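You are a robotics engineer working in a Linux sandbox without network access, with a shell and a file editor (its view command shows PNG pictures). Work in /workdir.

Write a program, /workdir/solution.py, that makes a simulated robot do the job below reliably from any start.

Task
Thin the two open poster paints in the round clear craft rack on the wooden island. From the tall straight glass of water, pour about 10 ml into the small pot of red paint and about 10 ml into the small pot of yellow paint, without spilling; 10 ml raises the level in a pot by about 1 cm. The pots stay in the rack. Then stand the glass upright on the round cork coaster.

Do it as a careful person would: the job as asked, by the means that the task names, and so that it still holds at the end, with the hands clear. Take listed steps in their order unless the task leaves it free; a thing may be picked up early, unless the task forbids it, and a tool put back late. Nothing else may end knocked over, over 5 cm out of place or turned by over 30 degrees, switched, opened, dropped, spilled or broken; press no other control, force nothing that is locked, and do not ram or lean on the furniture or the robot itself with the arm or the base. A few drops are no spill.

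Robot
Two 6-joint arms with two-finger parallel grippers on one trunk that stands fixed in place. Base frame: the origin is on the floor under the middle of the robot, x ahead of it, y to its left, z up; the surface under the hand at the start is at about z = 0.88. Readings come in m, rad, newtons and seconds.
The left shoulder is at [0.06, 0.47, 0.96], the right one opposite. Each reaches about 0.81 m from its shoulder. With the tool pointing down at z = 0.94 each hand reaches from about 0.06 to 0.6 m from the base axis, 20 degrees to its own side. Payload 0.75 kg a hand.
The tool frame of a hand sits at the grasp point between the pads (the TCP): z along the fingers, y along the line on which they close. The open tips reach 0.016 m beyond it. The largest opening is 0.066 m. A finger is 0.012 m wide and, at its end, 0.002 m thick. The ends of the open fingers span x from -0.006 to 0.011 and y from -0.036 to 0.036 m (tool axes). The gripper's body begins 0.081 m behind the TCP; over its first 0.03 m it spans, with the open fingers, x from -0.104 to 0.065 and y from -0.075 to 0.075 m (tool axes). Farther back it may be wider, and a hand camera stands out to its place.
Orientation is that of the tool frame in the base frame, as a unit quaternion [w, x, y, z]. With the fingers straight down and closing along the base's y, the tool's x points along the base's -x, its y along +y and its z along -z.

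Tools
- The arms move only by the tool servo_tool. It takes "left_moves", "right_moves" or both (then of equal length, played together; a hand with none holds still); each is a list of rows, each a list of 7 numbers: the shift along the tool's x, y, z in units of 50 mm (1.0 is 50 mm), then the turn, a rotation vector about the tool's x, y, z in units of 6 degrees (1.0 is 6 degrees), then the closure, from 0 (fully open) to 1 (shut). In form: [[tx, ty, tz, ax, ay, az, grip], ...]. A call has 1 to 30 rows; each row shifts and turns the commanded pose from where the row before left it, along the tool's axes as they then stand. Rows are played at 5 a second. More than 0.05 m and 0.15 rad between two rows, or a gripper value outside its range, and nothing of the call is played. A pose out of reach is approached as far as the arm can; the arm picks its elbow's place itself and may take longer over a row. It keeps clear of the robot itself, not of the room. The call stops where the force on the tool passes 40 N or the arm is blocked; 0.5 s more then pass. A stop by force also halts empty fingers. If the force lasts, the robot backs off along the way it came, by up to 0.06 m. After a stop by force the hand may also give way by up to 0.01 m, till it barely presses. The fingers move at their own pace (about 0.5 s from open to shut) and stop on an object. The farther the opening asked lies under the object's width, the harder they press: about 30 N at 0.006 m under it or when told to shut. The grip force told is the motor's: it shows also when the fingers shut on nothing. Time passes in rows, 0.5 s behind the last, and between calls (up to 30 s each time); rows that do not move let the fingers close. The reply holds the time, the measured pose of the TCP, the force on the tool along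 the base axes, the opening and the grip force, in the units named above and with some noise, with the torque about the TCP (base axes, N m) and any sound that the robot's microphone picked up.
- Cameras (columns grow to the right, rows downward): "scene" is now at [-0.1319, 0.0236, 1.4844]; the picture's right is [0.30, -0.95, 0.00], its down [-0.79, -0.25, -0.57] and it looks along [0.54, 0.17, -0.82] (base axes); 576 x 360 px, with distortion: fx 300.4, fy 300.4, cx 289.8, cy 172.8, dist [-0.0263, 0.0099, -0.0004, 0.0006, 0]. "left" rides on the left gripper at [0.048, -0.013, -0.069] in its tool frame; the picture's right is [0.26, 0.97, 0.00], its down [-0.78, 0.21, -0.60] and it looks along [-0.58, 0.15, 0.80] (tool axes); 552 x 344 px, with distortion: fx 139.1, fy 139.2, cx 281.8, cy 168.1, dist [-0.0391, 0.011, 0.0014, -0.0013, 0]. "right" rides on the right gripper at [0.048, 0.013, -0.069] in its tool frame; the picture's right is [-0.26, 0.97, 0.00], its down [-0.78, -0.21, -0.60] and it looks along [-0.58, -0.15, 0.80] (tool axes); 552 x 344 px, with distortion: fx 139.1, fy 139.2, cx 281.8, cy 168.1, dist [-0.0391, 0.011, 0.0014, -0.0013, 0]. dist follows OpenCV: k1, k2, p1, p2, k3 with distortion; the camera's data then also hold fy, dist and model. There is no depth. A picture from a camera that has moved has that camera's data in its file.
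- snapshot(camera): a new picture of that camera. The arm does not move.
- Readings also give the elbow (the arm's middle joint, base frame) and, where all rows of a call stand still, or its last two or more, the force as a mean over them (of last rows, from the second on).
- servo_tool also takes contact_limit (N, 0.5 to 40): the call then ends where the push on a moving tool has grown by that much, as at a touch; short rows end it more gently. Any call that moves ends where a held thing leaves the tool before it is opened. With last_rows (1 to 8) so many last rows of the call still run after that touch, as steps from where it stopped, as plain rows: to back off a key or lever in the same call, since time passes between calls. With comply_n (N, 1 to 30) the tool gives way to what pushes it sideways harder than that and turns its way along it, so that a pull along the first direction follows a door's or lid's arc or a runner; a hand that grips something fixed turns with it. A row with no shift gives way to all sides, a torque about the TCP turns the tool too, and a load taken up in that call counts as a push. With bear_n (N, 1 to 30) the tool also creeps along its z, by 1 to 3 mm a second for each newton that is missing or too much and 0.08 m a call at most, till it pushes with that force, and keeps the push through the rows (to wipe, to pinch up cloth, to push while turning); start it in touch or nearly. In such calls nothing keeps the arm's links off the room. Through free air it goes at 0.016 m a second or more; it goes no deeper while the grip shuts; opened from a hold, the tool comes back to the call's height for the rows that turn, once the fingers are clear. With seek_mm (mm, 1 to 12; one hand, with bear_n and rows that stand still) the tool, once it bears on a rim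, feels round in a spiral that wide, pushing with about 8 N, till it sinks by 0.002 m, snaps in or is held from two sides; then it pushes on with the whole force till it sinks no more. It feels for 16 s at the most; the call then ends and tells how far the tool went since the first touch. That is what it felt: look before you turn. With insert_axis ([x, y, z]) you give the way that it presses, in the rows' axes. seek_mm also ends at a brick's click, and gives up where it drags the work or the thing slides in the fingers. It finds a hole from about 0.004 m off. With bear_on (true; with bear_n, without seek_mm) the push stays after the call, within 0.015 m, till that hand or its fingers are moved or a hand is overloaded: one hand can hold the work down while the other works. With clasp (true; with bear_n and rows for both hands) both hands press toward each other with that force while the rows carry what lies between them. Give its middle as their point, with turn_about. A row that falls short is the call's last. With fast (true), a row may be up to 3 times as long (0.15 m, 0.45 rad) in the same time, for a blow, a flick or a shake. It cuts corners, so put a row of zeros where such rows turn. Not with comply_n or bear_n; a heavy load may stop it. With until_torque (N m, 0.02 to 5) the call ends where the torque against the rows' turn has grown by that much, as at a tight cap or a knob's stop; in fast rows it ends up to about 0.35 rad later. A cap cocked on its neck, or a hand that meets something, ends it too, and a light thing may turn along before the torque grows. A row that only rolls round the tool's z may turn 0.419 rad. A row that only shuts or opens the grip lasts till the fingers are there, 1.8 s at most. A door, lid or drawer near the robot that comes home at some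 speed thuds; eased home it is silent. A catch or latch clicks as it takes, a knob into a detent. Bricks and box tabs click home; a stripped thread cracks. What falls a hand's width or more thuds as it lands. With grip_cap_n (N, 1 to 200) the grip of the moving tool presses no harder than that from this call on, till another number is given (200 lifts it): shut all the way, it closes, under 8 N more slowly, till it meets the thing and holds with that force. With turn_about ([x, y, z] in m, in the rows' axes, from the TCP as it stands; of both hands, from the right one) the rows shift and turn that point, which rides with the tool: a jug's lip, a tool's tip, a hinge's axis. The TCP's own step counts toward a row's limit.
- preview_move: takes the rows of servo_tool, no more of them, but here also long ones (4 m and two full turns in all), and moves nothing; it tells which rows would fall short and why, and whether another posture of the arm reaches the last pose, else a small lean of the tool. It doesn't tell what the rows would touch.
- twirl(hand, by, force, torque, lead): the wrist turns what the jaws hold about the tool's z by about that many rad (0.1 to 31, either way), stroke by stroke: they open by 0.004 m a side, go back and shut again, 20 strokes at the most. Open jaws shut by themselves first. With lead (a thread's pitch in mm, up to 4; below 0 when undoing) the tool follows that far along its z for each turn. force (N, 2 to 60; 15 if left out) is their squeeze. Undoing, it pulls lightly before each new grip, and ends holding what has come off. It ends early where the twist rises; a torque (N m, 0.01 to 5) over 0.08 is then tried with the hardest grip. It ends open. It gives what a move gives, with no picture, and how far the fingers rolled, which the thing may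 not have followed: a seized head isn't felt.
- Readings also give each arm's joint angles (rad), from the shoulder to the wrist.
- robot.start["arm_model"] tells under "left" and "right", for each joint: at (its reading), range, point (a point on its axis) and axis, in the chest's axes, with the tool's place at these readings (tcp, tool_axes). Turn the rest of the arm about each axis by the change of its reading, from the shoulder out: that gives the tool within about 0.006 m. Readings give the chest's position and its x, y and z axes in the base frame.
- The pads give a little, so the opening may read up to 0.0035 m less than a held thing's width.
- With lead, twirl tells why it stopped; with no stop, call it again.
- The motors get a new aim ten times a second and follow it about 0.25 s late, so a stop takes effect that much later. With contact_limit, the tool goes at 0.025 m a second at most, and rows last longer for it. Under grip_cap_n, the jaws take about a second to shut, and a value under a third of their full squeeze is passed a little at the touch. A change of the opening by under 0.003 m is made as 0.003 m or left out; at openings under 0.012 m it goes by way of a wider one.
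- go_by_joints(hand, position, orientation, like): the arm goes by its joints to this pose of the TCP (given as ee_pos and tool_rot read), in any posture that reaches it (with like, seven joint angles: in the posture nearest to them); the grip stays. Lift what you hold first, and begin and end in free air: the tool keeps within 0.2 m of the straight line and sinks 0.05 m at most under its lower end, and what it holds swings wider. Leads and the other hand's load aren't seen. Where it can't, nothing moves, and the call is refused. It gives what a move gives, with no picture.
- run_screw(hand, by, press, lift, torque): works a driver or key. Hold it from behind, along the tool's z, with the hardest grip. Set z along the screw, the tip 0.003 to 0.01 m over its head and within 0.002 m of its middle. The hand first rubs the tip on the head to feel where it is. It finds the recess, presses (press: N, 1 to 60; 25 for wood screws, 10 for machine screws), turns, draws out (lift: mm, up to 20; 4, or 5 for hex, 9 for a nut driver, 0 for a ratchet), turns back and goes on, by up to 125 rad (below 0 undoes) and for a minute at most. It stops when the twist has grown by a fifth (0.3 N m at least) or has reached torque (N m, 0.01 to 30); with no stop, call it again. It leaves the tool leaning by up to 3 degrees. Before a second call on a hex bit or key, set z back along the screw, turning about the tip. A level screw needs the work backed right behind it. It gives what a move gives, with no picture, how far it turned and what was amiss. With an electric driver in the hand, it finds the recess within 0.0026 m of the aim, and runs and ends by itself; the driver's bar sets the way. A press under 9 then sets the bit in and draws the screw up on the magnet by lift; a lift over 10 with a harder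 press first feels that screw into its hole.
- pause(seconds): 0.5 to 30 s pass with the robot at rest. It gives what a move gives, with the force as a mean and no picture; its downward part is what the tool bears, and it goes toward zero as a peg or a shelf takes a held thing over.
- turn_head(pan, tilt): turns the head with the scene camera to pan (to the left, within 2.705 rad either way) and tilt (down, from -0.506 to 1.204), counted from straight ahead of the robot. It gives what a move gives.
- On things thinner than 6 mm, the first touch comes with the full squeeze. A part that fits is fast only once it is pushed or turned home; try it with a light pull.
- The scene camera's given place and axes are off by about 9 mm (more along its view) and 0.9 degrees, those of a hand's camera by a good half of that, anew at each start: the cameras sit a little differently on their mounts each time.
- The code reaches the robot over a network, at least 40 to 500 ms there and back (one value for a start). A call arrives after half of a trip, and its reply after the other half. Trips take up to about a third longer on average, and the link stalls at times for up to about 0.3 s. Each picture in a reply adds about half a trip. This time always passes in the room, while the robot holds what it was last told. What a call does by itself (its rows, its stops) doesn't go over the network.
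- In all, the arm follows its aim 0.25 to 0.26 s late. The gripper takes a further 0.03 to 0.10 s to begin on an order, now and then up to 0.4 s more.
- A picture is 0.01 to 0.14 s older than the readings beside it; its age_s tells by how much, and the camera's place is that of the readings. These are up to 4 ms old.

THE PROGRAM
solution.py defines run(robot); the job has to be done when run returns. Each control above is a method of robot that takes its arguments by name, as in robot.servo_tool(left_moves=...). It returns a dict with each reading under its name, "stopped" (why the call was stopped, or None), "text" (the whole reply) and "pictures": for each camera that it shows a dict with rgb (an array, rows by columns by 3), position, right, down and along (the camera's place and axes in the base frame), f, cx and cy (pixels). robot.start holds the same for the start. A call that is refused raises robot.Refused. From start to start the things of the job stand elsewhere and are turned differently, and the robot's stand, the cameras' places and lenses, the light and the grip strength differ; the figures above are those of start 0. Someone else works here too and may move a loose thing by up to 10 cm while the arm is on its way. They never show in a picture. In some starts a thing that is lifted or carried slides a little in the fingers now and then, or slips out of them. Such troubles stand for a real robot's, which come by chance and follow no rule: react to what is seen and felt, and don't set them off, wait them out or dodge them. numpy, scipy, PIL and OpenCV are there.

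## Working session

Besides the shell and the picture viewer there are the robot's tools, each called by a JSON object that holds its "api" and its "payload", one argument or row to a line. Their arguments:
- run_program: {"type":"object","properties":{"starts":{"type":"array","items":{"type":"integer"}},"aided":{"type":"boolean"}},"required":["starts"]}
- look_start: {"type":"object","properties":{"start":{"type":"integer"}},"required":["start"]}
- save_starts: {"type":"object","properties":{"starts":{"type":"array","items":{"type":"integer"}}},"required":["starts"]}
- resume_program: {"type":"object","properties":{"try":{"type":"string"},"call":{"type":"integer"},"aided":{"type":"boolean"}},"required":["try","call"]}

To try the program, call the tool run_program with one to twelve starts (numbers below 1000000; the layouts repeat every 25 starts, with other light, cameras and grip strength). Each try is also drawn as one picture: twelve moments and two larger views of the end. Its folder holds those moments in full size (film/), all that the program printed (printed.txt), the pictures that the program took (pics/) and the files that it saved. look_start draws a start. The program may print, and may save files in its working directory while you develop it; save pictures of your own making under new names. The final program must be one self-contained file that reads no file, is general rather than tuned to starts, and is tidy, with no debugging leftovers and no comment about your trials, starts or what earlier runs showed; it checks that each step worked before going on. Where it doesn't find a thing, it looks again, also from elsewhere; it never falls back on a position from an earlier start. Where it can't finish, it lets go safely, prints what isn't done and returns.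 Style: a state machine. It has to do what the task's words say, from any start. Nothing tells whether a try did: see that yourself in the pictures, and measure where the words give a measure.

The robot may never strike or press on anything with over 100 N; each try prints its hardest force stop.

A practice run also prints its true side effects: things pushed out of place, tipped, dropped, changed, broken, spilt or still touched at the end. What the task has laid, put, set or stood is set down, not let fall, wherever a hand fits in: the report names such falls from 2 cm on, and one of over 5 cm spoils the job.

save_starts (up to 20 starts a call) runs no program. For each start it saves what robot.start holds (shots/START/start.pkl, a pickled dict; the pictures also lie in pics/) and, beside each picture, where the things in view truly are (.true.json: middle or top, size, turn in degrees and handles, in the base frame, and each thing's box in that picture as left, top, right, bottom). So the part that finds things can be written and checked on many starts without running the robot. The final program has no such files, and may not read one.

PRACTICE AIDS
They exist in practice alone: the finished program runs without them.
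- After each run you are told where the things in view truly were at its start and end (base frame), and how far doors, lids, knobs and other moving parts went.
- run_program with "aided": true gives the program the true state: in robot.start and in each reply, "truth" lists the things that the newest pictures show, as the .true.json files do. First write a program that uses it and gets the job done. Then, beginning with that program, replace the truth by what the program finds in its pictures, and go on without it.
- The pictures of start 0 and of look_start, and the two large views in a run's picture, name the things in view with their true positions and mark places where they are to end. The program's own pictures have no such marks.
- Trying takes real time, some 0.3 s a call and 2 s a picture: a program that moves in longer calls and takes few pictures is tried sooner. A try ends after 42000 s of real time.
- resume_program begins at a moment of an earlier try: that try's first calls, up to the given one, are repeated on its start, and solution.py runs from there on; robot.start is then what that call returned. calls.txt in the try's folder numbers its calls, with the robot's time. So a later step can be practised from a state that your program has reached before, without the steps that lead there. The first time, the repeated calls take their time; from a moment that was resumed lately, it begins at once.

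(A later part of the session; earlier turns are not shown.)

```bash
cd /workdir/dev && cat src/60_job.py && cat pour_wet.txt
```

```text
# ---------------------------------------------------------------- the job

HEAD_POSES = ((-0.05, 0.85), (-0.4, 0.75), (0.3, 0.9), (-0.15, 0.6), (-0.2, 1.1))

# Least scores for a thing to count as seen, and as kept in sight where it is known to be.
GLASS_SEEN, GLASS_KEPT, OUTLINE_SEEN, OUTLINE_KEPT = 0.62, 0.42, 0.42, 0.3
COASTER_SEEN, CORK_CLEAR, CORK_SEEN, CORK_KEPT = 0.35, 0.52, 0.38, 0.28
POT_SEEN, POT_KEPT = 0.33, 0.2

MOST_AIMS, MOST_TROUBLES, MOST_STEPS = 3, 18, 200


class Job:
    """The state machine. Each state is a method that returns the next state, or None at the end.

    survey -> choose -> take -> choose -> aim -> read_level <-> pour, the same for the
    second pot, then choose -> set_on_coaster -> finish

    Where one arm does not reach both the glass and the next place, or the glass has slid in the
    fingers, stand_aside sets it on the table to be taken anew. Trouble in a state leads to recover.
    """

    def __init__(self, robot):
        self.robot = robot
        self.arms = {hand: Arm(robot, hand) for hand in SIDE}
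        self.mishaps = (Trouble, robot.Refused, ValueError, IndexError)
        self.world = self.bare = self.home = self.table_offset = None
        self.arm, self.hold, self.up = None, None, UP
        self.to_thin, self.pourers, self.doses = ["red", "yellow"], {}, {}
        self.way, self.mouth, self.pot_up = None, None, UP
        self.tried, self.setbacks = [], Counter()
        self.stale = self.doubtful = self.on_coaster = False
        self.troubles, self.relayed = 0, False

    def run(self):
        state, steps = self.survey, 0
        while state is not None:
            steps += 1
            if (steps > MOST_STEPS or self.troubles > MOST_TROUBLES) and state != self.finish:
                state = self.give_up
            note("STATE", state.__name__)
            try:
                state = state()
            except self.mishaps as trouble:
                print(f"{state.__name__}: {trouble}")
                note("TROUBLE", str(trouble), "" if isinstance(trouble, Trouble) else __import__("traceback").format_exc())
                self.troubles += 1
                state = self.recover

    # ------------------------------------------------------------ states

    def survey(self):
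        """With the arms out of the way, finds the rack, the glass and the coaster with the head's camera."""
        for arm in self.arms.values():
            if self.hold is not None and arm is self.arm:
                self.hold_aside()
            else:
                self.park(arm)
        world, former = None, self.world
        for pan, tilt in HEAD_POSES:
            self.robot.turn_head(pan=pan, tilt=tilt)
            view = View(self.robot.snapshot(camera="scene")["pictures"]["scene"])
            rack = None if world else find_rack(view)
            if rack:
                world, self.bare = World(*rack), bare_spots(view)
            if world and world.glass is None and self.hold is None:
                foot, score = find_glass(view, world.pivot)
                note("glass", foot, score)
                known = former and former.glass is not None and norm(foot + former.offset - former.glass) < 0.06
                world.glass = foot if score > (GLASS_KEPT if known else GLASS_SEEN) else None
            if world and world.coaster is None:
                spot, score = find_coaster(view, world.pivot)
                note("coaster from head", spot, score)
                world.coaster = spot if score > COASTER_SEEN else None
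            found = world and (world.glass is not None or self.hold is not None)
            if found and world.coaster is not None:
                break
        if not found:
            self.troubles += 4
            raise Trouble("the rack or the standing glass was not found")
        if former:
            world.shift(former.offset)
            world.coaster = former.coaster if world.coaster is None else world.coaster
        self.world, self.stale = world, False
        return self.choose

    def choose(self):
        """Decides which arm does what next."""
        dose = self.doses.get(self.to_thin[0]) if self.to_thin else None
        if dose and dose.over():
            print(f"The {self.to_thin.pop(0)} paint has got about {dose.given():.1f} ml.")
            self.tried = []
        hand = self.pourer(self.to_thin[0]) if self.to_thin else "right"
        if self.hold is None:
            self.arm = self.arms[hand]
            if self.stance_score(hand, self.world.glass) < (0.0 if self.relayed else 0.014):
                self.arm = max(self.arms.values(), key=lambda arm: self.stance_score(arm.hand, self.world.glass))
                self.setbacks[hand] += self.relayed
            return self.take
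        if self.arm.hand != hand or not (fit_to_pour if self.to_thin else fit_to_carry)(self.hold):
            return self.stand_aside
        return self.aim if self.to_thin else self.set_on_coaster

    def take(self):
        """Takes the glass under its rim and lifts it."""
        arm, world = self.arm, self.world
        if arm.grip:
            arm.set_grip(0.0)
        rim, axis = self.sight_glass(self.taking_stance())
        stance = self.taking_stance()
        self.go(arm, stance.before)
        rim, axis = self.standing_glass(arm.look(), rim, axis, 0.04)
        for distance, looks in ((0.045, 1), (0.03, 4), (0.018, 1), (0.0, 1)):
            for _ in range(looks):
                axes = turn_onto(UP, axis) @ standing_pose(USUAL_HOLD, world.glass, stance.azimuth)[1]
                place = stand_off(rim - axes @ USUAL_HOLD.rim, stance.azimuth, distance)
                arm.settle(place, axes, tries=1 if distance else 2, pace=0.2)
                rim, axis = self.standing_glass(arm.look(), rim, axis, 0.025 if distance > 0.04 else 0.018)
                note("aside", (rim - GRIP_UNDER_RIM * axis - arm.place) @ arm.axes * 1e3)
                if abs((rim - GRIP_UNDER_RIM * axis - arm.place) @ arm.axes[:, 1]) < 0.0013:
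                    break
        if norm(rim - arm.place - arm.axes @ USUAL_HOLD.rim) > 0.01:
            raise Trouble("the glass is not between the fingers")
        world.shift((rim - GLASS_HEIGHT * UP - world.glass) * UP)
        self.home, self.table_offset, world.glass = world.glass - world.offset, world.offset, None
        self.hold, self.up = Hold((rim - arm.place) @ arm.axes, axis @ arm.axes), axis
        self.on_coaster, self.relayed, self.tried = False, False, []
        arm.set_grip(1.0)
        self.check_hold()
        self.up = arm.axes @ self.hold.axis
        for rise in (0.025, LIFT - 0.025):
            arm.glide(arm.place + rise * UP, arm.axes)
            self.check_hold()
        return self.choose

    def aim(self):
        """Brings the glass, tilted short of pouring, to the pot, correcting by the pot's picture on the way down."""
        arm, colour = self.arm, self.to_thin[0]
        way = self.pouring_way(colour)
        if way is None or len(self.tried) >= MOST_AIMS:
            print(f"aim: the {arm.hand} hand's grip does not serve for the {colour} pot")
            self.troubles += 2
            self.setbacks[arm.hand, colour] += 1
            del self.pourers[colour]
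            return self.stand_aside
        self.tried.append(way)
        self.go(arm, way.hover)
        mouth, up = self.sight_pot(colour), UP
        if not fit_to_pour(self.hold):
            return self.choose
        self.world.shift(mouth - self.world.pots[colour])
        way = self.pouring_way(colour, near=way)
        for above in (0.06, 0.025, 0.008, 0.0, 0.0, 0.0, 0.0):
            hold = self.hold
            place, axes = pouring_pose(hold, mouth, way.azimuth, way.spin, way.height, up)
            arm.settle(raised(arm.hand, hold, place, axes, above), tilted(hold, axes, READY_TILT, up), 1 if above else 2)
            view = self.check_hold()
            if slid(hold, self.hold):
                raise Trouble("the glass slid in the fingers")
            if arm.borne:
                note("borne", way.height)
                way = way._replace(height=way.height + 0.008)
            mouth, axis, seen = fit_pot(self.past_glass(view), colour, mouth, up, 0.015 if above > 0.05 else 0.008)
            note("pot", colour, mouth * 1e3, axis[:2] / DEG, seen)
            if seen < (POT_KEPT if colour in self.doses else POT_SEEN):
                raise Trouble(f"the {colour} pot was lost from sight")
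            up = unit(up + 0.4 * (axis - up))
            self.way, self.mouth, self.pot_up = way, mouth, up
            miss = self.lip_miss(mouth)
            note("miss", miss * 1e3)
            if above == 0 and norm(miss[:2]) < 0.002 and -0.002 < miss[2] < 0.004 and not arm.borne:
                break
        if norm(miss[:2]) > 0.004 or not -0.003 < miss[2] < 0.007 or arm.borne:
            raise Trouble(f"the lip could not be brought over the {colour} pot")
        if colour in self.doses:
            self.doses[colour].unsettle(1.5 * DEG)
        arm.relax()
        arm.roll(np.array([0.4, 0.8, 1.0]) * roll_for(self.hold, arm.aimed_axes(), REST_TILT, up))
        return self.read_level

POUR_STATE

    def stand_aside(self):
        """Stands the glass on the table, for the arm that is needed next to take it."""
        taker = self.pourer(self.to_thin[0]) if self.to_thin else "right"
        self.set_on_table(taker)
        self.relayed = True
        return self.choose if taker == self.arm.hand else self.survey

    def set_on_coaster(self):
        """Stands the glass on the middle of the coaster."""
        arm, world = self.arm, self.world
        if world.coaster is None:
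            self.stale = True
            raise Trouble("the coaster was not found")
        former = self.back_to_table()
        stance = self.setting_stance(world.coaster)
        self.go(arm, stance.above, former)
        expected, world.coaster = world.coaster, self.sight_coaster()
        if norm(world.coaster - expected) > 0.04:
            return self.set_on_coaster
        arm.settle(*self.upright_pose(world.coaster + 0.05 * UP, stance.azimuth), tries=1)
        self.follow_coaster(0.03)
        for last in (False, False, True):
            foot = self.lower(world.coaster, stance)
            world.coaster = at_height(world.coaster, foot[2])
            self.follow_coaster(0.025)
            note("touch", (world.coaster - foot) * 1e3)
            if last or norm(world.coaster - foot) < 0.008:
                break
            arm.glide(arm.place + 0.03 * UP, arm.axes)
        spot, score = find_coaster_below(self.let_go(stance), world.glass, 0.06)
        note("placed", (spot - world.glass) * 1e3, score)
        if score < CORK_SEEN or norm(spot - world.glass) > 0.016:
            raise Trouble("the glass does not stand on the coaster's middle")
        self.on_coaster = True
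        return self.finish

    def recover(self):
        """Backs away from whatever went wrong and starts again from a fresh look."""
        self.back_away()
        if self.hold is None:
            return self.survey
        self.check_hold()
        return self.survey if self.stale else self.choose

    def give_up(self):
        """Stands the glass on the table, if it is still held."""
        for _ in range(3):
            try:
                self.back_away()
                if self.hold is not None:
                    self.set_on_table(self.arm.hand)
                break
            except self.mishaps as trouble:
                print(f"give_up: {trouble}")
        return self.finish

    def finish(self):
        """Takes the hands away and tells what is not done."""
        for arm in self.arms.values():
            try:
                if self.hold is None or arm is not self.arm:
                    self.park(arm)
            except self.mishaps as trouble:
                print(f"finish: {trouble}")
        undone = [f"the {colour} paint has not got its 10 ml" for colour in ("red", "yellow")
                  if colour not in self.doses or not self.doses[colour].enough()]
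        undone += [] if self.on_coaster else ["the glass is not on the coaster"]
        print("Not done: " + "; ".join(undone) if undone else "Both paints are thinned and the glass is on the coaster.")

    # ------------------------------------------------------------ choices

    def pourer(self, colour):
        """The hand that pours into a pot: the right one, which also reaches the coaster, unless the left does far better."""
        if colour not in self.pourers:
            scores = {hand: max((way.score for way in plan_pours(self.world, hand, USUAL_HOLD, colour)), default=-1)
                      for hand in SIDE}
            note("pourer", colour, scores)
            if max(scores.values()) == -1:
                self.stale = True
                raise Trouble(f"neither arm reaches the {colour} pot")
            left_holds = self.hold is not None and self.arm.hand == "left"
            scores["right"] += 0.003 if left_holds else 0.004
            self.pourers[colour] = max(SIDE, key=lambda hand: scores[hand] - 0.003 * self.setbacks[hand, colour])
        return self.pourers[colour]

    def stance_score(self, hand, foot, hold=USUAL_HOLD):
        return max((way.score for way in plan_stances(self.world, hand, hold, foot)), default=-1)

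    def taking_stance(self):
        """The stance for taking the glass that leaves the wrist wound the right way for the pours to come."""
        arm = self.arm
        pours = [plan_pours(self.world, arm.hand, USUAL_HOLD, colour) for colour in self.to_thin
                 if self.pourer(colour) == arm.hand]

        def worth(stance):
            total = stance.score - 0.001 * effort(arm.q, stance.before)
            for ways in pours:
                total += max((way.score - 0.002 * effort(stance.above, way.hover) for way in ways[:40]
                              if same_winding(stance.above, way.hover)), default=-0.03)
            return total

        stances = plan_stances(self.world, arm.hand, USUAL_HOLD, self.world.glass)
        if not stances:
            raise Trouble("the glass cannot be reached")
        note("stance", max(stances, key=worth))
        return max(stances, key=worth)

    def bare_place(self, taker):
        """A place on the table where the glass can be set down and then be taken by the hand `taker`.

        It lies near where the glass stood, well in from the table's edge and, since each arm has
        errors of its own, well within the other arm's reach: the more so if that arm has missed it before.
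        """
        arm, world = self.arm, self.world
        home, spots = self.home + world.offset, self.bare + world.offset
        inland = spots[:, 0].min(initial=home[0] + 0.03) + 0.035
        clear = (spots[:, 0] < world.pivot[0] + 0.03) & (spots[:, 1] < world.pivot[1])
        clear &= (norm((spots - world.pivot)[:, :2]) > RACK_RADIUS + 0.065) & (norm(spots - shoulder(taker)) < 0.71)
        if world.coaster is not None:
< truncated lines 302-322 >
...re - 0.002 * effort(arm.q, way.above))

    def pouring_way(self, colour, near=None):
        """The best way to pour with the present grip, or None. It shuns the ways that have failed, or stays near a given one."""
        arm = self.arm
        ways = [way for way in plan_pours(self.world, arm.hand, self.hold, colour) if same_winding(arm.q, way.hover)
                and (near is None or way.flip == near.flip and np.abs(way.hover - near.hover).max() < 0.5)]

        def worth(way):
            failures = sum(abs(way.azimuth - old.azimuth) < 10 * DEG and way.spin == old.spin
                           for old in self.tried if old is not near)
            return way.score - 0.001 * effort(arm.q, way.hover) - 0.002 * failures

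        note("way", *([(w.azimuth / DEG, w.spin / DEG, w.height, w.flip, w.score * 1e3) for w in [max(ways, key=worth, default=near)] if w] or [(0, 0, 0)])[0])
        return max(ways, key=worth, default=near)

    # ------------------------------------------------------------ looking

    def sight_glass(self, stance):
        """Finds the glass anew from above with the hand's camera, and returns its rim and axis."""
        arm, world = self.arm, self.world
        looks = [inverse(arm.hand, world.glass + 0.26 * UP - back * heading(stance.azimuth),
                         side_grip_axes(stance.azimuth, pitch * DEG), stance.flip)
                 for back, pitch in ((0.13, 40), (0.11, 30), (0.09, 20), (0.07, 12))]
        looks = [q for q, spare in looks if spare > SPARE_REACH and same_winding(q, stance.before) and q[2] < 2.6
                 and ((q > JOINT_LOW + 0.1) & (q < JOINT_HIGH - 0.1)).all() and world.clearance(arm.hand, q) > 0.035]
        for look in looks[:2] or [stance.above]:
            self.go(arm, look)
            view = arm.look()
            rim, axis, score = fit_standing_glass(view, world.glass + GLASS_HEIGHT * UP, UP, 0.06)
            note("sight", (rim - GLASS_HEIGHT * UP - world.glass) * 1e3, axis[:2] / DEG, score, water_shows(view, rim, axis))
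            if score > OUTLINE_SEEN and water_shows(view, rim, axis):
                off = (rim - world.glass) * [1, 1, 0]
                self.doubtful = norm(off) > 0.028 and not self.doubtful
                if self.doubtful:
                    raise Trouble("the glass may have been moved")
                world.shift(off)
                return rim, axis
        raise Trouble("the hand's camera does not show the glass")

    def standing_glass(self, view, rim, axis, reach):
        """Rim and axis of the standing glass, measured anew."""
        rim, new_axis, score = fit_standing_glass(view, rim, axis, reach)
        note("rim", rim * 1e3, new_axis[:2] / DEG, score, water_shows(view, rim, new_axis))
        if (score < (OUTLINE_KEPT if water_shows(view, rim, new_axis) else OUTLINE_SEEN)
                or angle_between(new_axis, UP) > 14 * DEG):
            raise Trouble("the glass does not stand where it was seen")
        self.world.glass = at_height(rim, self.world.glass[2])
        return rim, unit(axis + new_axis)

    def check_hold(self):
        """Makes sure that the glass is in the fingers and measures how it sits there. Returns the picture."""
        arm = self.arm
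        for sunk in (0.0, 0.03, 0.0):
            if not 0.05 < arm.gap < 0.064:
                self.hold, self.world.glass = None, at_height(arm.place, TABLE + self.world.offset[2])
                raise Trouble("the glass is not in the fingers")
            view = arm.look()
            rim, axis, score = fit_held_glass(arm.in_tool(view), self.hold.rim - sunk * self.hold.axis, self.hold.axis)
            note("hold", rim * 1e3, axis / DEG, score)
            seen, known = Hold(rim, axis), self.hold
            if score > (OUTLINE_SEEN if slid(known, seen) else OUTLINE_KEPT):
                self.hold = seen if slid(known, seen) else Hold((rim + known.rim) / 2, unit(axis + known.axis))
                return view
        raise Trouble("the held glass was not made out")

    def past_glass(self, view):
        arm = self.arm
        return view.behind(glass_mask(view, arm.place + arm.axes @ self.hold.rim, arm.axes @ self.hold.axis))

    def look_round(self, *shifts):
        """Pictures past the held glass: from here, then from where the hand has room, so far ahead, to the left and up."""
        arm = self.arm
        start, axes, ahead = arm.place, arm.axes, unit(across(arm.axes[:, 2], UP))
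        yield self.past_glass(self.check_hold())
        for shift in np.array(shifts) @ [ahead, np.cross(UP, ahead), UP]:
            place = drawn_in(arm.hand, start + shift, axes)
            if self.world.clearance(arm.hand, arm.solve(place, axes), self.hold) > 0.01:
                arm.settle(place, axes, tries=1)
                yield self.past_glass(self.check_hold())

    def sight_pot(self, colour):
        """The pot's mouth as the hand's camera finds it from high above."""
        expected = self.world.pots[colour]
        for view in self.look_round((-0.035, 0, 0.02), (0, 0.03, 0.01), (0, -0.03, 0.01)):
            for guess in (expected, at_height(find_pot(view, colour, expected, 0.08)[0], expected[2])):
                mouth, _, seen = fit_pot(view, colour, guess, UP, 0.045)
                note("sight pot", (mouth - expected) * 1e3, seen)
                if seen > (POT_KEPT if colour in self.doses else POT_SEEN) and norm(mouth - expected) < 0.07:
                    return mouth
        self.stale = True
        raise Trouble(f"the hand's camera does not show the {colour} pot")

    def sight_coaster(self):
        """The coaster's middle as the hand's camera finds it from above, where the glass may hide most of it."""
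        sights = []
        for view in self.look_round((0.045, 0, 0), (0.02, -0.04, 0), (0.02, 0.04, 0)):
            sights.append(find_coaster_below(view, self.world.coaster, 0.13))
            note("coaster", sights[-1][0] * 1e3, sights[-1][1])
            if sights[-1][1] > CORK_CLEAR:
                break
        spot, score = max(sights, key=lambda sight: sight[1])
        if score < CORK_SEEN:
            self.stale = True
            raise Trouble("the hand's camera does not show the coaster")
        return spot

    def follow_coaster(self, reach):
        """Makes sure that the coaster is still under the glass, and corrects its place if it shows clearly."""
        spot, score = find_coaster_below(self.past_glass(self.check_hold()), self.world.coaster, reach)
        note("coaster", spot * 1e3, score)
        if score < CORK_KEPT:
            self.stale = True
            raise Trouble("the coaster is not under the glass")
        if score > CORK_CLEAR:
            self.world.coaster = spot

    def lip_miss(self, mouth):
        """How far the lip would be from its planned place if the glass were now rolled to the tilt for pouring."""
        up = self.pot_up
        axes = tilted(self.hold, self.arm.axes, POUR_TILT, up)
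        axis = axes @ self.hold.axis
        lip = self.arm.place + axes @ self.hold.rim - GLASS_RADIUS * unit(across(up, axis))
        return lip - (mouth + self.way.height * up - LIP_BACK * unit(across(axis, up)))

    # ------------------------------------------------------------ moving

    def go(self, arm, goal, *other_worlds):
        hold = self.hold if arm is self.arm else None
        route = plan_route((self.world, *other_worlds), arm.hand, hold, arm.q, goal)
        note("route", arm.hand, arm.q, route)
        if route is None:
            raise Trouble(f"the {arm.hand} arm has no clear way")
        arm.travel(route, 1.0 if hold is None else 0.7)

    def park(self, arm):
        if arm.place[2] < TABLE + 0.24:
            arm.glide(drawn_in(arm.hand, at_height(arm.place, TABLE + 0.25), arm.axes), arm.axes, 0.7)
        if np.abs(arm.q - PARKED).max() > 0.15:
            if self.world is None:
                arm.travel([PARKED])
            else:
                self.go(arm, PARKED)

    def hold_aside(self):
        """Holds the glass up at the arm's own side, out of the head's view of the table."""
        arm = self.arm
        aside = [inverse(arm.hand, *standing_pose(self.hold, shoulder(arm.hand) + [0.36, 0, 0.1], azimuth), flip)[0]
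                 for azimuth, flip in grid((-0.6, 0.6), (1, -1))]
        self.go(arm, min(aside, key=lambda q: effort(arm.q, q) + 10 * (not same_winding(arm.q, q))))

    def back_away(self):
        """Takes the held glass up, or draws the open fingers back from the standing one."""
        arm = self.arm
        if self.hold is not None:
            self.rise()
        elif arm is not None and arm.place[2] < TABLE + 0.19:
            arm.set_grip(0.0)
            arm.glide(arm.place - STAND_OFF * arm.axes[:, 2], arm.axes)

    def rise(self):
        """Rolls the held glass back from a pouring tilt and takes it up, clear of the rack."""
        arm, hold = self.arm, self.hold
        if tilt_of(hold, arm.axes, self.pot_up) > READY_TILT + 2 * DEG:
            arm.roll(np.array([0.3, 0.6, 0.85, 1.0]) * roll_for(hold, arm.axes, READY_TILT, self.pot_up))
        place, axes = arm.place, arm.axes
        height = TABLE + 0.21 + self.world.offset[2] - place[2]
        if height > 0.03:
            arm.glide(place + 0.03 * UP, axes)
            easier = tilted(hold, axes, HOVER_TILT) if tilt_of(hold, axes) > HOVER_TILT else axes
            arm.glide(raised(arm.hand, hold, place, easier, height), easier, 0.5)

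    def back_to_table(self):
        """Shifts the world back to how the arm found it at the glass, since its errors at a pot are others.

        Returns the world as it was, which still holds where the arm now is.
        """
        former = copy(self.world)
        self.world.shift(self.table_offset - self.world.offset)
        return former

    def set_on_table(self, taker):
        """Stands the glass on bare table, well in from its edge."""
        former = self.back_to_table()
        foot = self.bare_place(taker)
        stance = self.setting_stance(foot)
        self.go(self.arm, stance.above, former)
        margin = table_margin(self.past_glass(self.check_hold()), foot)
        note("margin", margin * 1e3)
        if margin < GLASS_RADIUS + 0.007:
            self.table_offset = self.table_offset + [GLASS_RADIUS + 0.014 - margin, 0, 0]
            raise Trouble("the place for the glass is too near the table's edge")
        self.lower(foot, stance)
        self.let_go(stance)

    def upright_pose(self, foot, azimuth):
        """Tool pose for the glass upright on a spot, by the vertical that was measured when it was taken."""
        axes = turn_onto(UP, self.up) @ standing_pose(self.hold, foot, azimuth)[1]
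        return foot + GLASS_HEIGHT * self.up - axes @ self.hold.rim, axes

    def lower(self, foot, stance):
        """Lowers the glass on to a spot until it is borne, and returns where its foot then is."""
        arm = self.arm
        self.check_hold()
        arm.settle(*self.upright_pose(foot + 0.03 * UP, stance.azimuth), tries=2)
        place, axes = self.upright_pose(foot, stance.azimuth)
        arm.glide(place + 0.018 * UP, axes, 0.15)
        stalled, drift = 0, arm.drift
        while stalled < (1 if arm.borne else 3):
            height, (aim_place, aim_axes) = arm.place[2], forward(arm.hand, arm.aim)[:2]
            arm.play(np.array([arm.solve(aim_place - s * UP, aim_axes) for s in (0.002, 0.004, 0.006)]))
            note("lower", (arm.place - place) * 1e3, arm.borne)
            stalled = stalled + 1 if height - arm.place[2] < 0.002 else 0
            if arm.place[2] < place[2] - 0.04 or aim_place[2] < place[2] - 0.08:
                raise Trouble("the glass did not come to stand")
        arm.drift = drift
        arm.relax()
        return arm.place + arm.axes @ (self.hold.rim - GLASS_HEIGHT * self.hold.axis)

    def let_go(self, stance):
        """Lets go of the standing glass and backs away. Returns a picture of what lies round it.

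        A glass that was set down a little aslant leans on one finger, so the hand gives way to it as it leaves.
        """
        arm, hold = self.arm, self.hold
        rim, axis = arm.place + arm.axes @ hold.rim, arm.axes @ hold.axis
        arm.set_grip(0.0)
        self.hold, self.world.glass = None, rim - GLASS_HEIGHT * UP
        for back in (0.0, 0.003, 0.007, 0.01, STAND_OFF - 0.02):
            rim, axis, _ = fit_standing_glass(arm.look(), rim, axis, 0.008, 3.5 * DEG)
            aside = across(rim - arm.place, axis) @ arm.axes[:, 1] - across(hold.rim, hold.axis)[1]
            note("lean", aside * 1e3, (rim - GLASS_HEIGHT * UP - self.world.glass) * 1e3, axis[:2] / DEG, _)
            place = arm.place + 1.5 * np.clip(aside, -0.0025, 0.0025) * arm.axes[:, 1]
            arm.glide(stand_off(place, stance.azimuth, back), arm.axes, 0.2)
        view = arm.look()
        rim, axis = self.standing_glass(view, rim, axis, 0.015)
        self.world.glass = rim - GLASS_HEIGHT * axis
        return view.behind(glass_mask(view, rim, axis))


def run(robot):
    Job(robot).run()
    def read_level(self):
        """With the glass rolled back, reads how much water the pot has got and decides whether it needs more."""
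        colour, hold = self.to_thin[0], self.hold
        dose = self.doses.get(colour)
        view = self.past_glass(self.check_hold())
        if not slid(hold, self.hold):
            self.hold = hold
        elif dose:
            dose.unsettle(DEG)
        self.mouth, _, seen = fit_pot(view, colour, self.mouth, self.pot_up)
        note("gauge", self.mouth * 1e3, self.pot_up[:2] / DEG, seen)
        level = read_wall(view, self.mouth, self.pot_up)
        if seen < POT_KEPT or level is None or dose is None and (level.depth or 0) < 0.007:
            raise Trouble(f"the level in the {colour} pot does not show")
        dose = self.doses.setdefault(colour, Dose(level))
        dose.read(level)
        note("cycle", colour, dose.peak / DEG, (level.depth or 0) * 1e3, dose.amounts.std(), level.shade - dose.dry.shade, dose.given(), dose.onset.mean() / DEG, tilt_of(self.hold, self.arm.axes, self.pot_up) / DEG, self.lip_miss(self.mouth) * 1e3)
        if dose.over():
            self.rise()
            return self.choose
        return self.pour

    def pour(self):
        """Tips one portion into the pot, after bringing the lip back over it if the arm has sagged or the glass slid."""
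        arm, colour = self.arm, self.to_thin[0]
        dose, miss = self.doses[colour], self.lip_miss(self.mouth)
        if norm(miss) > 0.01 or not fit_to_pour(self.hold):
            raise Trouble(f"the lip is no longer over the {colour} pot")
        if norm(miss[:2]) > 0.003 or not -0.003 < miss[2] < 0.004:
            arm.settle(arm.place - miss, arm.axes, tries=2)
            arm.relax()
            dose.unsettle(0.3 * DEG)
        arm.roll(roll_for(self.hold, arm.aimed_axes(), dose.next_tilts(), self.pot_up))
        return self.read_level
```

```bash
cd /workdir/dev && sed -n 298,326p src/60_job.py; cat src/45_dose.py; cat co1.py; cat lib.py; ls ../runs | tail -50; ls ../shots | wc -l
```

```text
        inland = spots[:, 0].min(initial=home[0] + 0.03) + 0.035
        clear = (spots[:, 0] < world.pivot[0] + 0.03) & (spots[:, 1] < world.pivot[1])
        clear &= (norm((spots - world.pivot)[:, :2]) > RACK_RADIUS + 0.065) & (norm(spots - shoulder(taker)) < 0.71)
        if world.coaster is not None:
            clear &= norm((spots - world.coaster)[:, :2]) > COASTER_RADIUS + 0.06

        def worth(spot):
            outward = unit(across(spot - shoulder(taker), UP)) * (1 + self.setbacks[taker])
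            short = sum(self.stance_score(taker, spot + more * outward) < 0.01 for more in (0.012, 0.024, 0.036))
            return (min(self.stance_score(arm.hand, spot, self.hold), self.stance_score(taker, spot))
                    - 0.005 * short * (taker != arm.hand) - 0.2 * max(inland - spot[0], 0) - 0.01 * norm(spot - home))

        spot = max([home, *spots[clear][::clear.sum() // 70 + 1]], key=worth)
        note("relay", spot, worth(spot), clear.sum())
        if worth(spot) < -0.025:
            self.stale = True
            raise Trouble("no bare place on the table can be reached")
        return spot

    def setting_stance(self, foot):
        arm = self.arm
        stances = [way for way in plan_stances(self.world, arm.hand, self.hold, foot) if same_winding(arm.q, way.above)]
        if not stances:
            raise Trouble("the place for the glass cannot be reached")
        return max(stances, key=lambda way: way.score - 0.002 * effort(arm.q, way.above))

    def pouring_way(self, colour, near=None):
        """The best way to pour with the present grip, or None. It shuns the ways that have failed, or stays near a given one."""
        arm = self.arm
# ---------------------------------------------------------------- dosing, in millilitres

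DOSE, PORTION, LEAST_PORTION = 9.5, 2.3, 0.8
ML_PER_RISE = 1e6 * np.pi * POT_BORE ** 2
TILT_PER_ML = 0.125 * DEG
REST_TILT, LAST_PEAK = 66.5 * DEG, 86 * DEG
STEP_WHEN_DRY, STEP_WHEN_HIDDEN = 2.2 * DEG, 0.7 * DEG
GUESSES = 6000


def bell(x, width):
    return np.exp(-0.5 * (x / width) ** 2) / (2.5 * width)


class Dose:
    """How much water a pot has got, and how far to tip the glass for the next portion.

    A trickle scatters in drops, so the water goes in short gushes: the glass is tipped to a peak
    and straight back. A gush grows with how far the peak lies beyond the tilt at which the glass
    begins to run. That tilt is unknown, and the pot's neck hides the last third of the rise, so
    many guesses are carried along and those that fit the pictures are kept (a particle filter).
    """

    def __init__(self, dry):
        self.dry, self.peak, self.rng = dry, 70.5 * DEG, np.random.default_rng(0)
        self.onset = (75 + self.noise(3.5)) * DEG
        self.gush = 2.6 * np.exp(self.noise(0.18))
        self.hidden_from = 6.3 + self.noise(0.8)
        self.amounts = np.zeros(GUESSES)

    def noise(self, width):
        return width * self.rng.normal(size=GUESSES)

    def given(self):
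        return self.amounts.mean()

    def enough(self):
        return self.given() > DOSE - LEAST_PORTION

    def over(self):
        return self.enough() or self.peak > LAST_PEAK

    def portions(self, peak):
        beyond = np.maximum(peak - self.onset - TILT_PER_ML * self.amounts, 0)
        return self.gush * (beyond / (3 * DEG)) ** 1.7

    def unsettle(self, angle):
        """The glass has been moved, so its tilt is known less well than before."""
        self.onset = self.onset + self.noise(angle)

    def read(self, level):
        """Keeps the guesses that fit a reading.

        A thin layer reads too high. A hidden level shows a false edge, and one near the brim none at all.
        The band pales as the pot fills, but less so where the surface looks grey.
        """
        amounts = self.amounts
        fit = np.interp(amounts, [8, 10.5], [0.005, 0.7])
        if level.depth is not None:
            rise = ML_PER_RISE * (self.dry.depth - level.depth)
            film = 0.5 * np.minimum(amounts / 0.3, 1) * np.exp(-amounts / 2)
            true = bell(rise - amounts - film, np.where(amounts < 0.1, 0.35, 0.7))
            false = bell(rise - np.clip(amounts - 2, 0, 5.5), 1.2)
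            fit = (1 - fit) * (true + np.where(amounts > self.hidden_from, 0.7, 0.08) * (false - true)) + 0.004
        paled, expected = level.shade - self.dry.shade, 0.17 * np.maximum(amounts - 4.7, 0)
        width = np.interp(amounts, [3, 6], [0.1, 0.22])
        fit = fit * (0.75 * bell(paled - expected, width) + 0.25 * bell(paled - np.minimum(expected, 0.5), width) + 0.03)
        kept = self.rng.choice(GUESSES, GUESSES, p=fit / fit.sum())
        self.onset, self.gush, self.hidden_from, self.amounts = (
            guesses[kept] for guesses in (self.onset, self.gush, self.hidden_from, amounts))

    def next_tilts(self):
        """The tilts, one for each row, that tip the next portion out. It is counted at once."""
        missing = DOSE - self.given()
        wanted = missing / np.ceil(missing / PORTION)
        step = np.interp(self.given(), [0.5, 6], [STEP_WHEN_DRY, STEP_WHEN_HIDDEN])
        for self.peak in np.arange(self.peak + step, REST_TILT + DEG, -0.1 * DEG):
            portions = self.portions(self.peak)
            if portions.mean() < wanted and np.percentile(portions, 90) < wanted + 1:
                break
        self.unsettle(np.where(self.rng.random(GUESSES) < 0.03, 1.2, 0.07) * DEG)
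        self.amounts = self.amounts + self.portions(self.peak + self.noise(0.2 * DEG)) * np.exp(self.noise(0.26))
        rising, falling = np.arange(self.peak, REST_TILT, -2.1 * DEG)[::-1], np.arange(self.peak, REST_TILT, -6 * DEG)
        return np.r_[rising, falling, REST_TILT]


exec(open('/workdir/dev/lib.py').read())
L=load('027_start130'); T=layout(5); S=[View(e[2]['pictures']['scene']) for e in L if e[0]=='snapshot' and 'scene' in e[2]['pictures']]; ims=[]
for k in (0,1,10,11,15,17,19,22):
    v=S[k]; u=v.project(at_height(T['coaster'],COASTER_TOP)+[-.028,-.012,0]).astype(int); x,y=u; pale=smooth(paleness(v),0.7)
    a=v.rgb[y-45:y+45,x-55:x+55,::-1]; b=cv2.applyColorMap(np.clip(pale[y-45:y+45,x-55:x+55]*200+40,0,255).astype(np.uint8),cv2.COLORMAP_JET)
    ims+= [cv2.resize(i,None,fx=4,fy=4,interpolation=cv2.INTER_CUBIC) for i in (a,b)]
tile(ims,4)
exec(open('/workdir/dev/ld.py').read())
def load(run):
    return pickle.load(open(f'/workdir/runs/{run}/log.pkl','rb'))
def views(L):
    """yields (index, hand, View, q, truth, notes until next view)"""
    out=[]
    for i,e in enumerate(L):
        if e[0]=='view':
            j=i-1
            while L[j][0]!='snapshot': j-=1
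            rep=L[j][2]; notes=[]
            for f in L[i+1:]:
                if f[0]=='note': notes.append(f[1])
                else: break
            out.append((i+1,e[1],View(rep['pictures'][e[1]],e[2],e[3]),e[4],rep.get('truth',[]),notes))
    return out
def holdof(n):
    a=np.array(n[2])*DEG; return Hold(np.array(n[1])*1e-3,unit(a))
def crop(v,sets,box,scale,label):
    x0,y0,x1,y1=box; im=draw(v,sets,scale)[int(y0*scale):int(y1*scale),int(x0*scale):int(x1*scale)].copy(); cv2.putText(im,label,(3,16),0,.6,(0,0,255),2); return im
COL=[(0,0,220),(0,150,0),(220,0,0),(0,150,220),(180,0,180),(150,150,0),(0,0,0),(120,120,120),(0,80,140),(255,120,120),(90,200,90),(200,100,255)]
def plot(series,title='',W=520,H=380):
    """series: (x,y,colour index,marker)"""
    im=np.full((H,W,3),255,np.uint8); series=[s for s in series if len(s[0])]
    X=np.concatenate([s[0] for s in series]); Y=np.concatenate([s[1] for s in series]); x0,x1,y0,y1=X.min(),X.max()+1e-9,Y.min(),Y.max()+1e-9
    fx=lambda x:int(45+(x-x0)/(x1-x0)*(W-60)); fy=lambda y:int(H-25-(y-y0)/(y1-y0)*(H-50))
    def ticks(a,b):
        st=10**np.floor(np.log10((b-a)/4)); st*=[m for m in (1,2,5,10) if (b-a)/(st*m)<=9][0]; return np.arange(np.ceil(a/st)*st,b,st)
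    for t in ticks(x0,x1): cv2.line(im,(fx(t),20),(fx(t),H-20),(225,)*3); cv2.putText(im,'%g'%round(t,4),(fx(t)-12,H-5),0,.4,(0,0,0))
    for t in ticks(y0,y1): cv2.line(im,(40,fy(t)),(W,fy(t)),(225,)*3); cv2.putText(im,'%g'%round(t,4),(2,fy(t)+4),0,.4,(0,0,0))
    for x,y,c,m in series:
        P=[(fx(a),fy(b)) for a,b in zip(x,y)]
        if m=='-': cv2.polylines(im,[np.array(P)],False,COL[c%12],1,cv2.LINE_AA)
        else:
            for p in P: cv2.drawMarker(im,p,COL[c%12],{'^':cv2.MARKER_TRIANGLE_UP,'v':cv2.MARKER_TILTED_CROSS,'+':cv2.MARKER_CROSS}[m],7)
    cv2.putText(im,title,(50,14),0,.5,(0,0,0)); return im
022_start4
022_start7
022_start8
023_start12
024_start100
024_start102
024_start103
024_start105
024_start106
024_start109
024_start110
024_start111
024_start113
024_start114
024_start115
024_start116
025_start103
025_start107
025_start108
025_start111
025_start112
025_start114
025_start116
025_start117
025_start118
025_start119
026_start101
026_start104
026_start107
026_start108
026_start112
026_start117
026_start118
026_start119
026_start120
026_start121
026_start122
026_start123
027_start124
027_start125
027_start127
027_start128
027_start130
027_start131
027_start134
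027_start135
027_start136
027_start138
027_start139
027_start140
25
```

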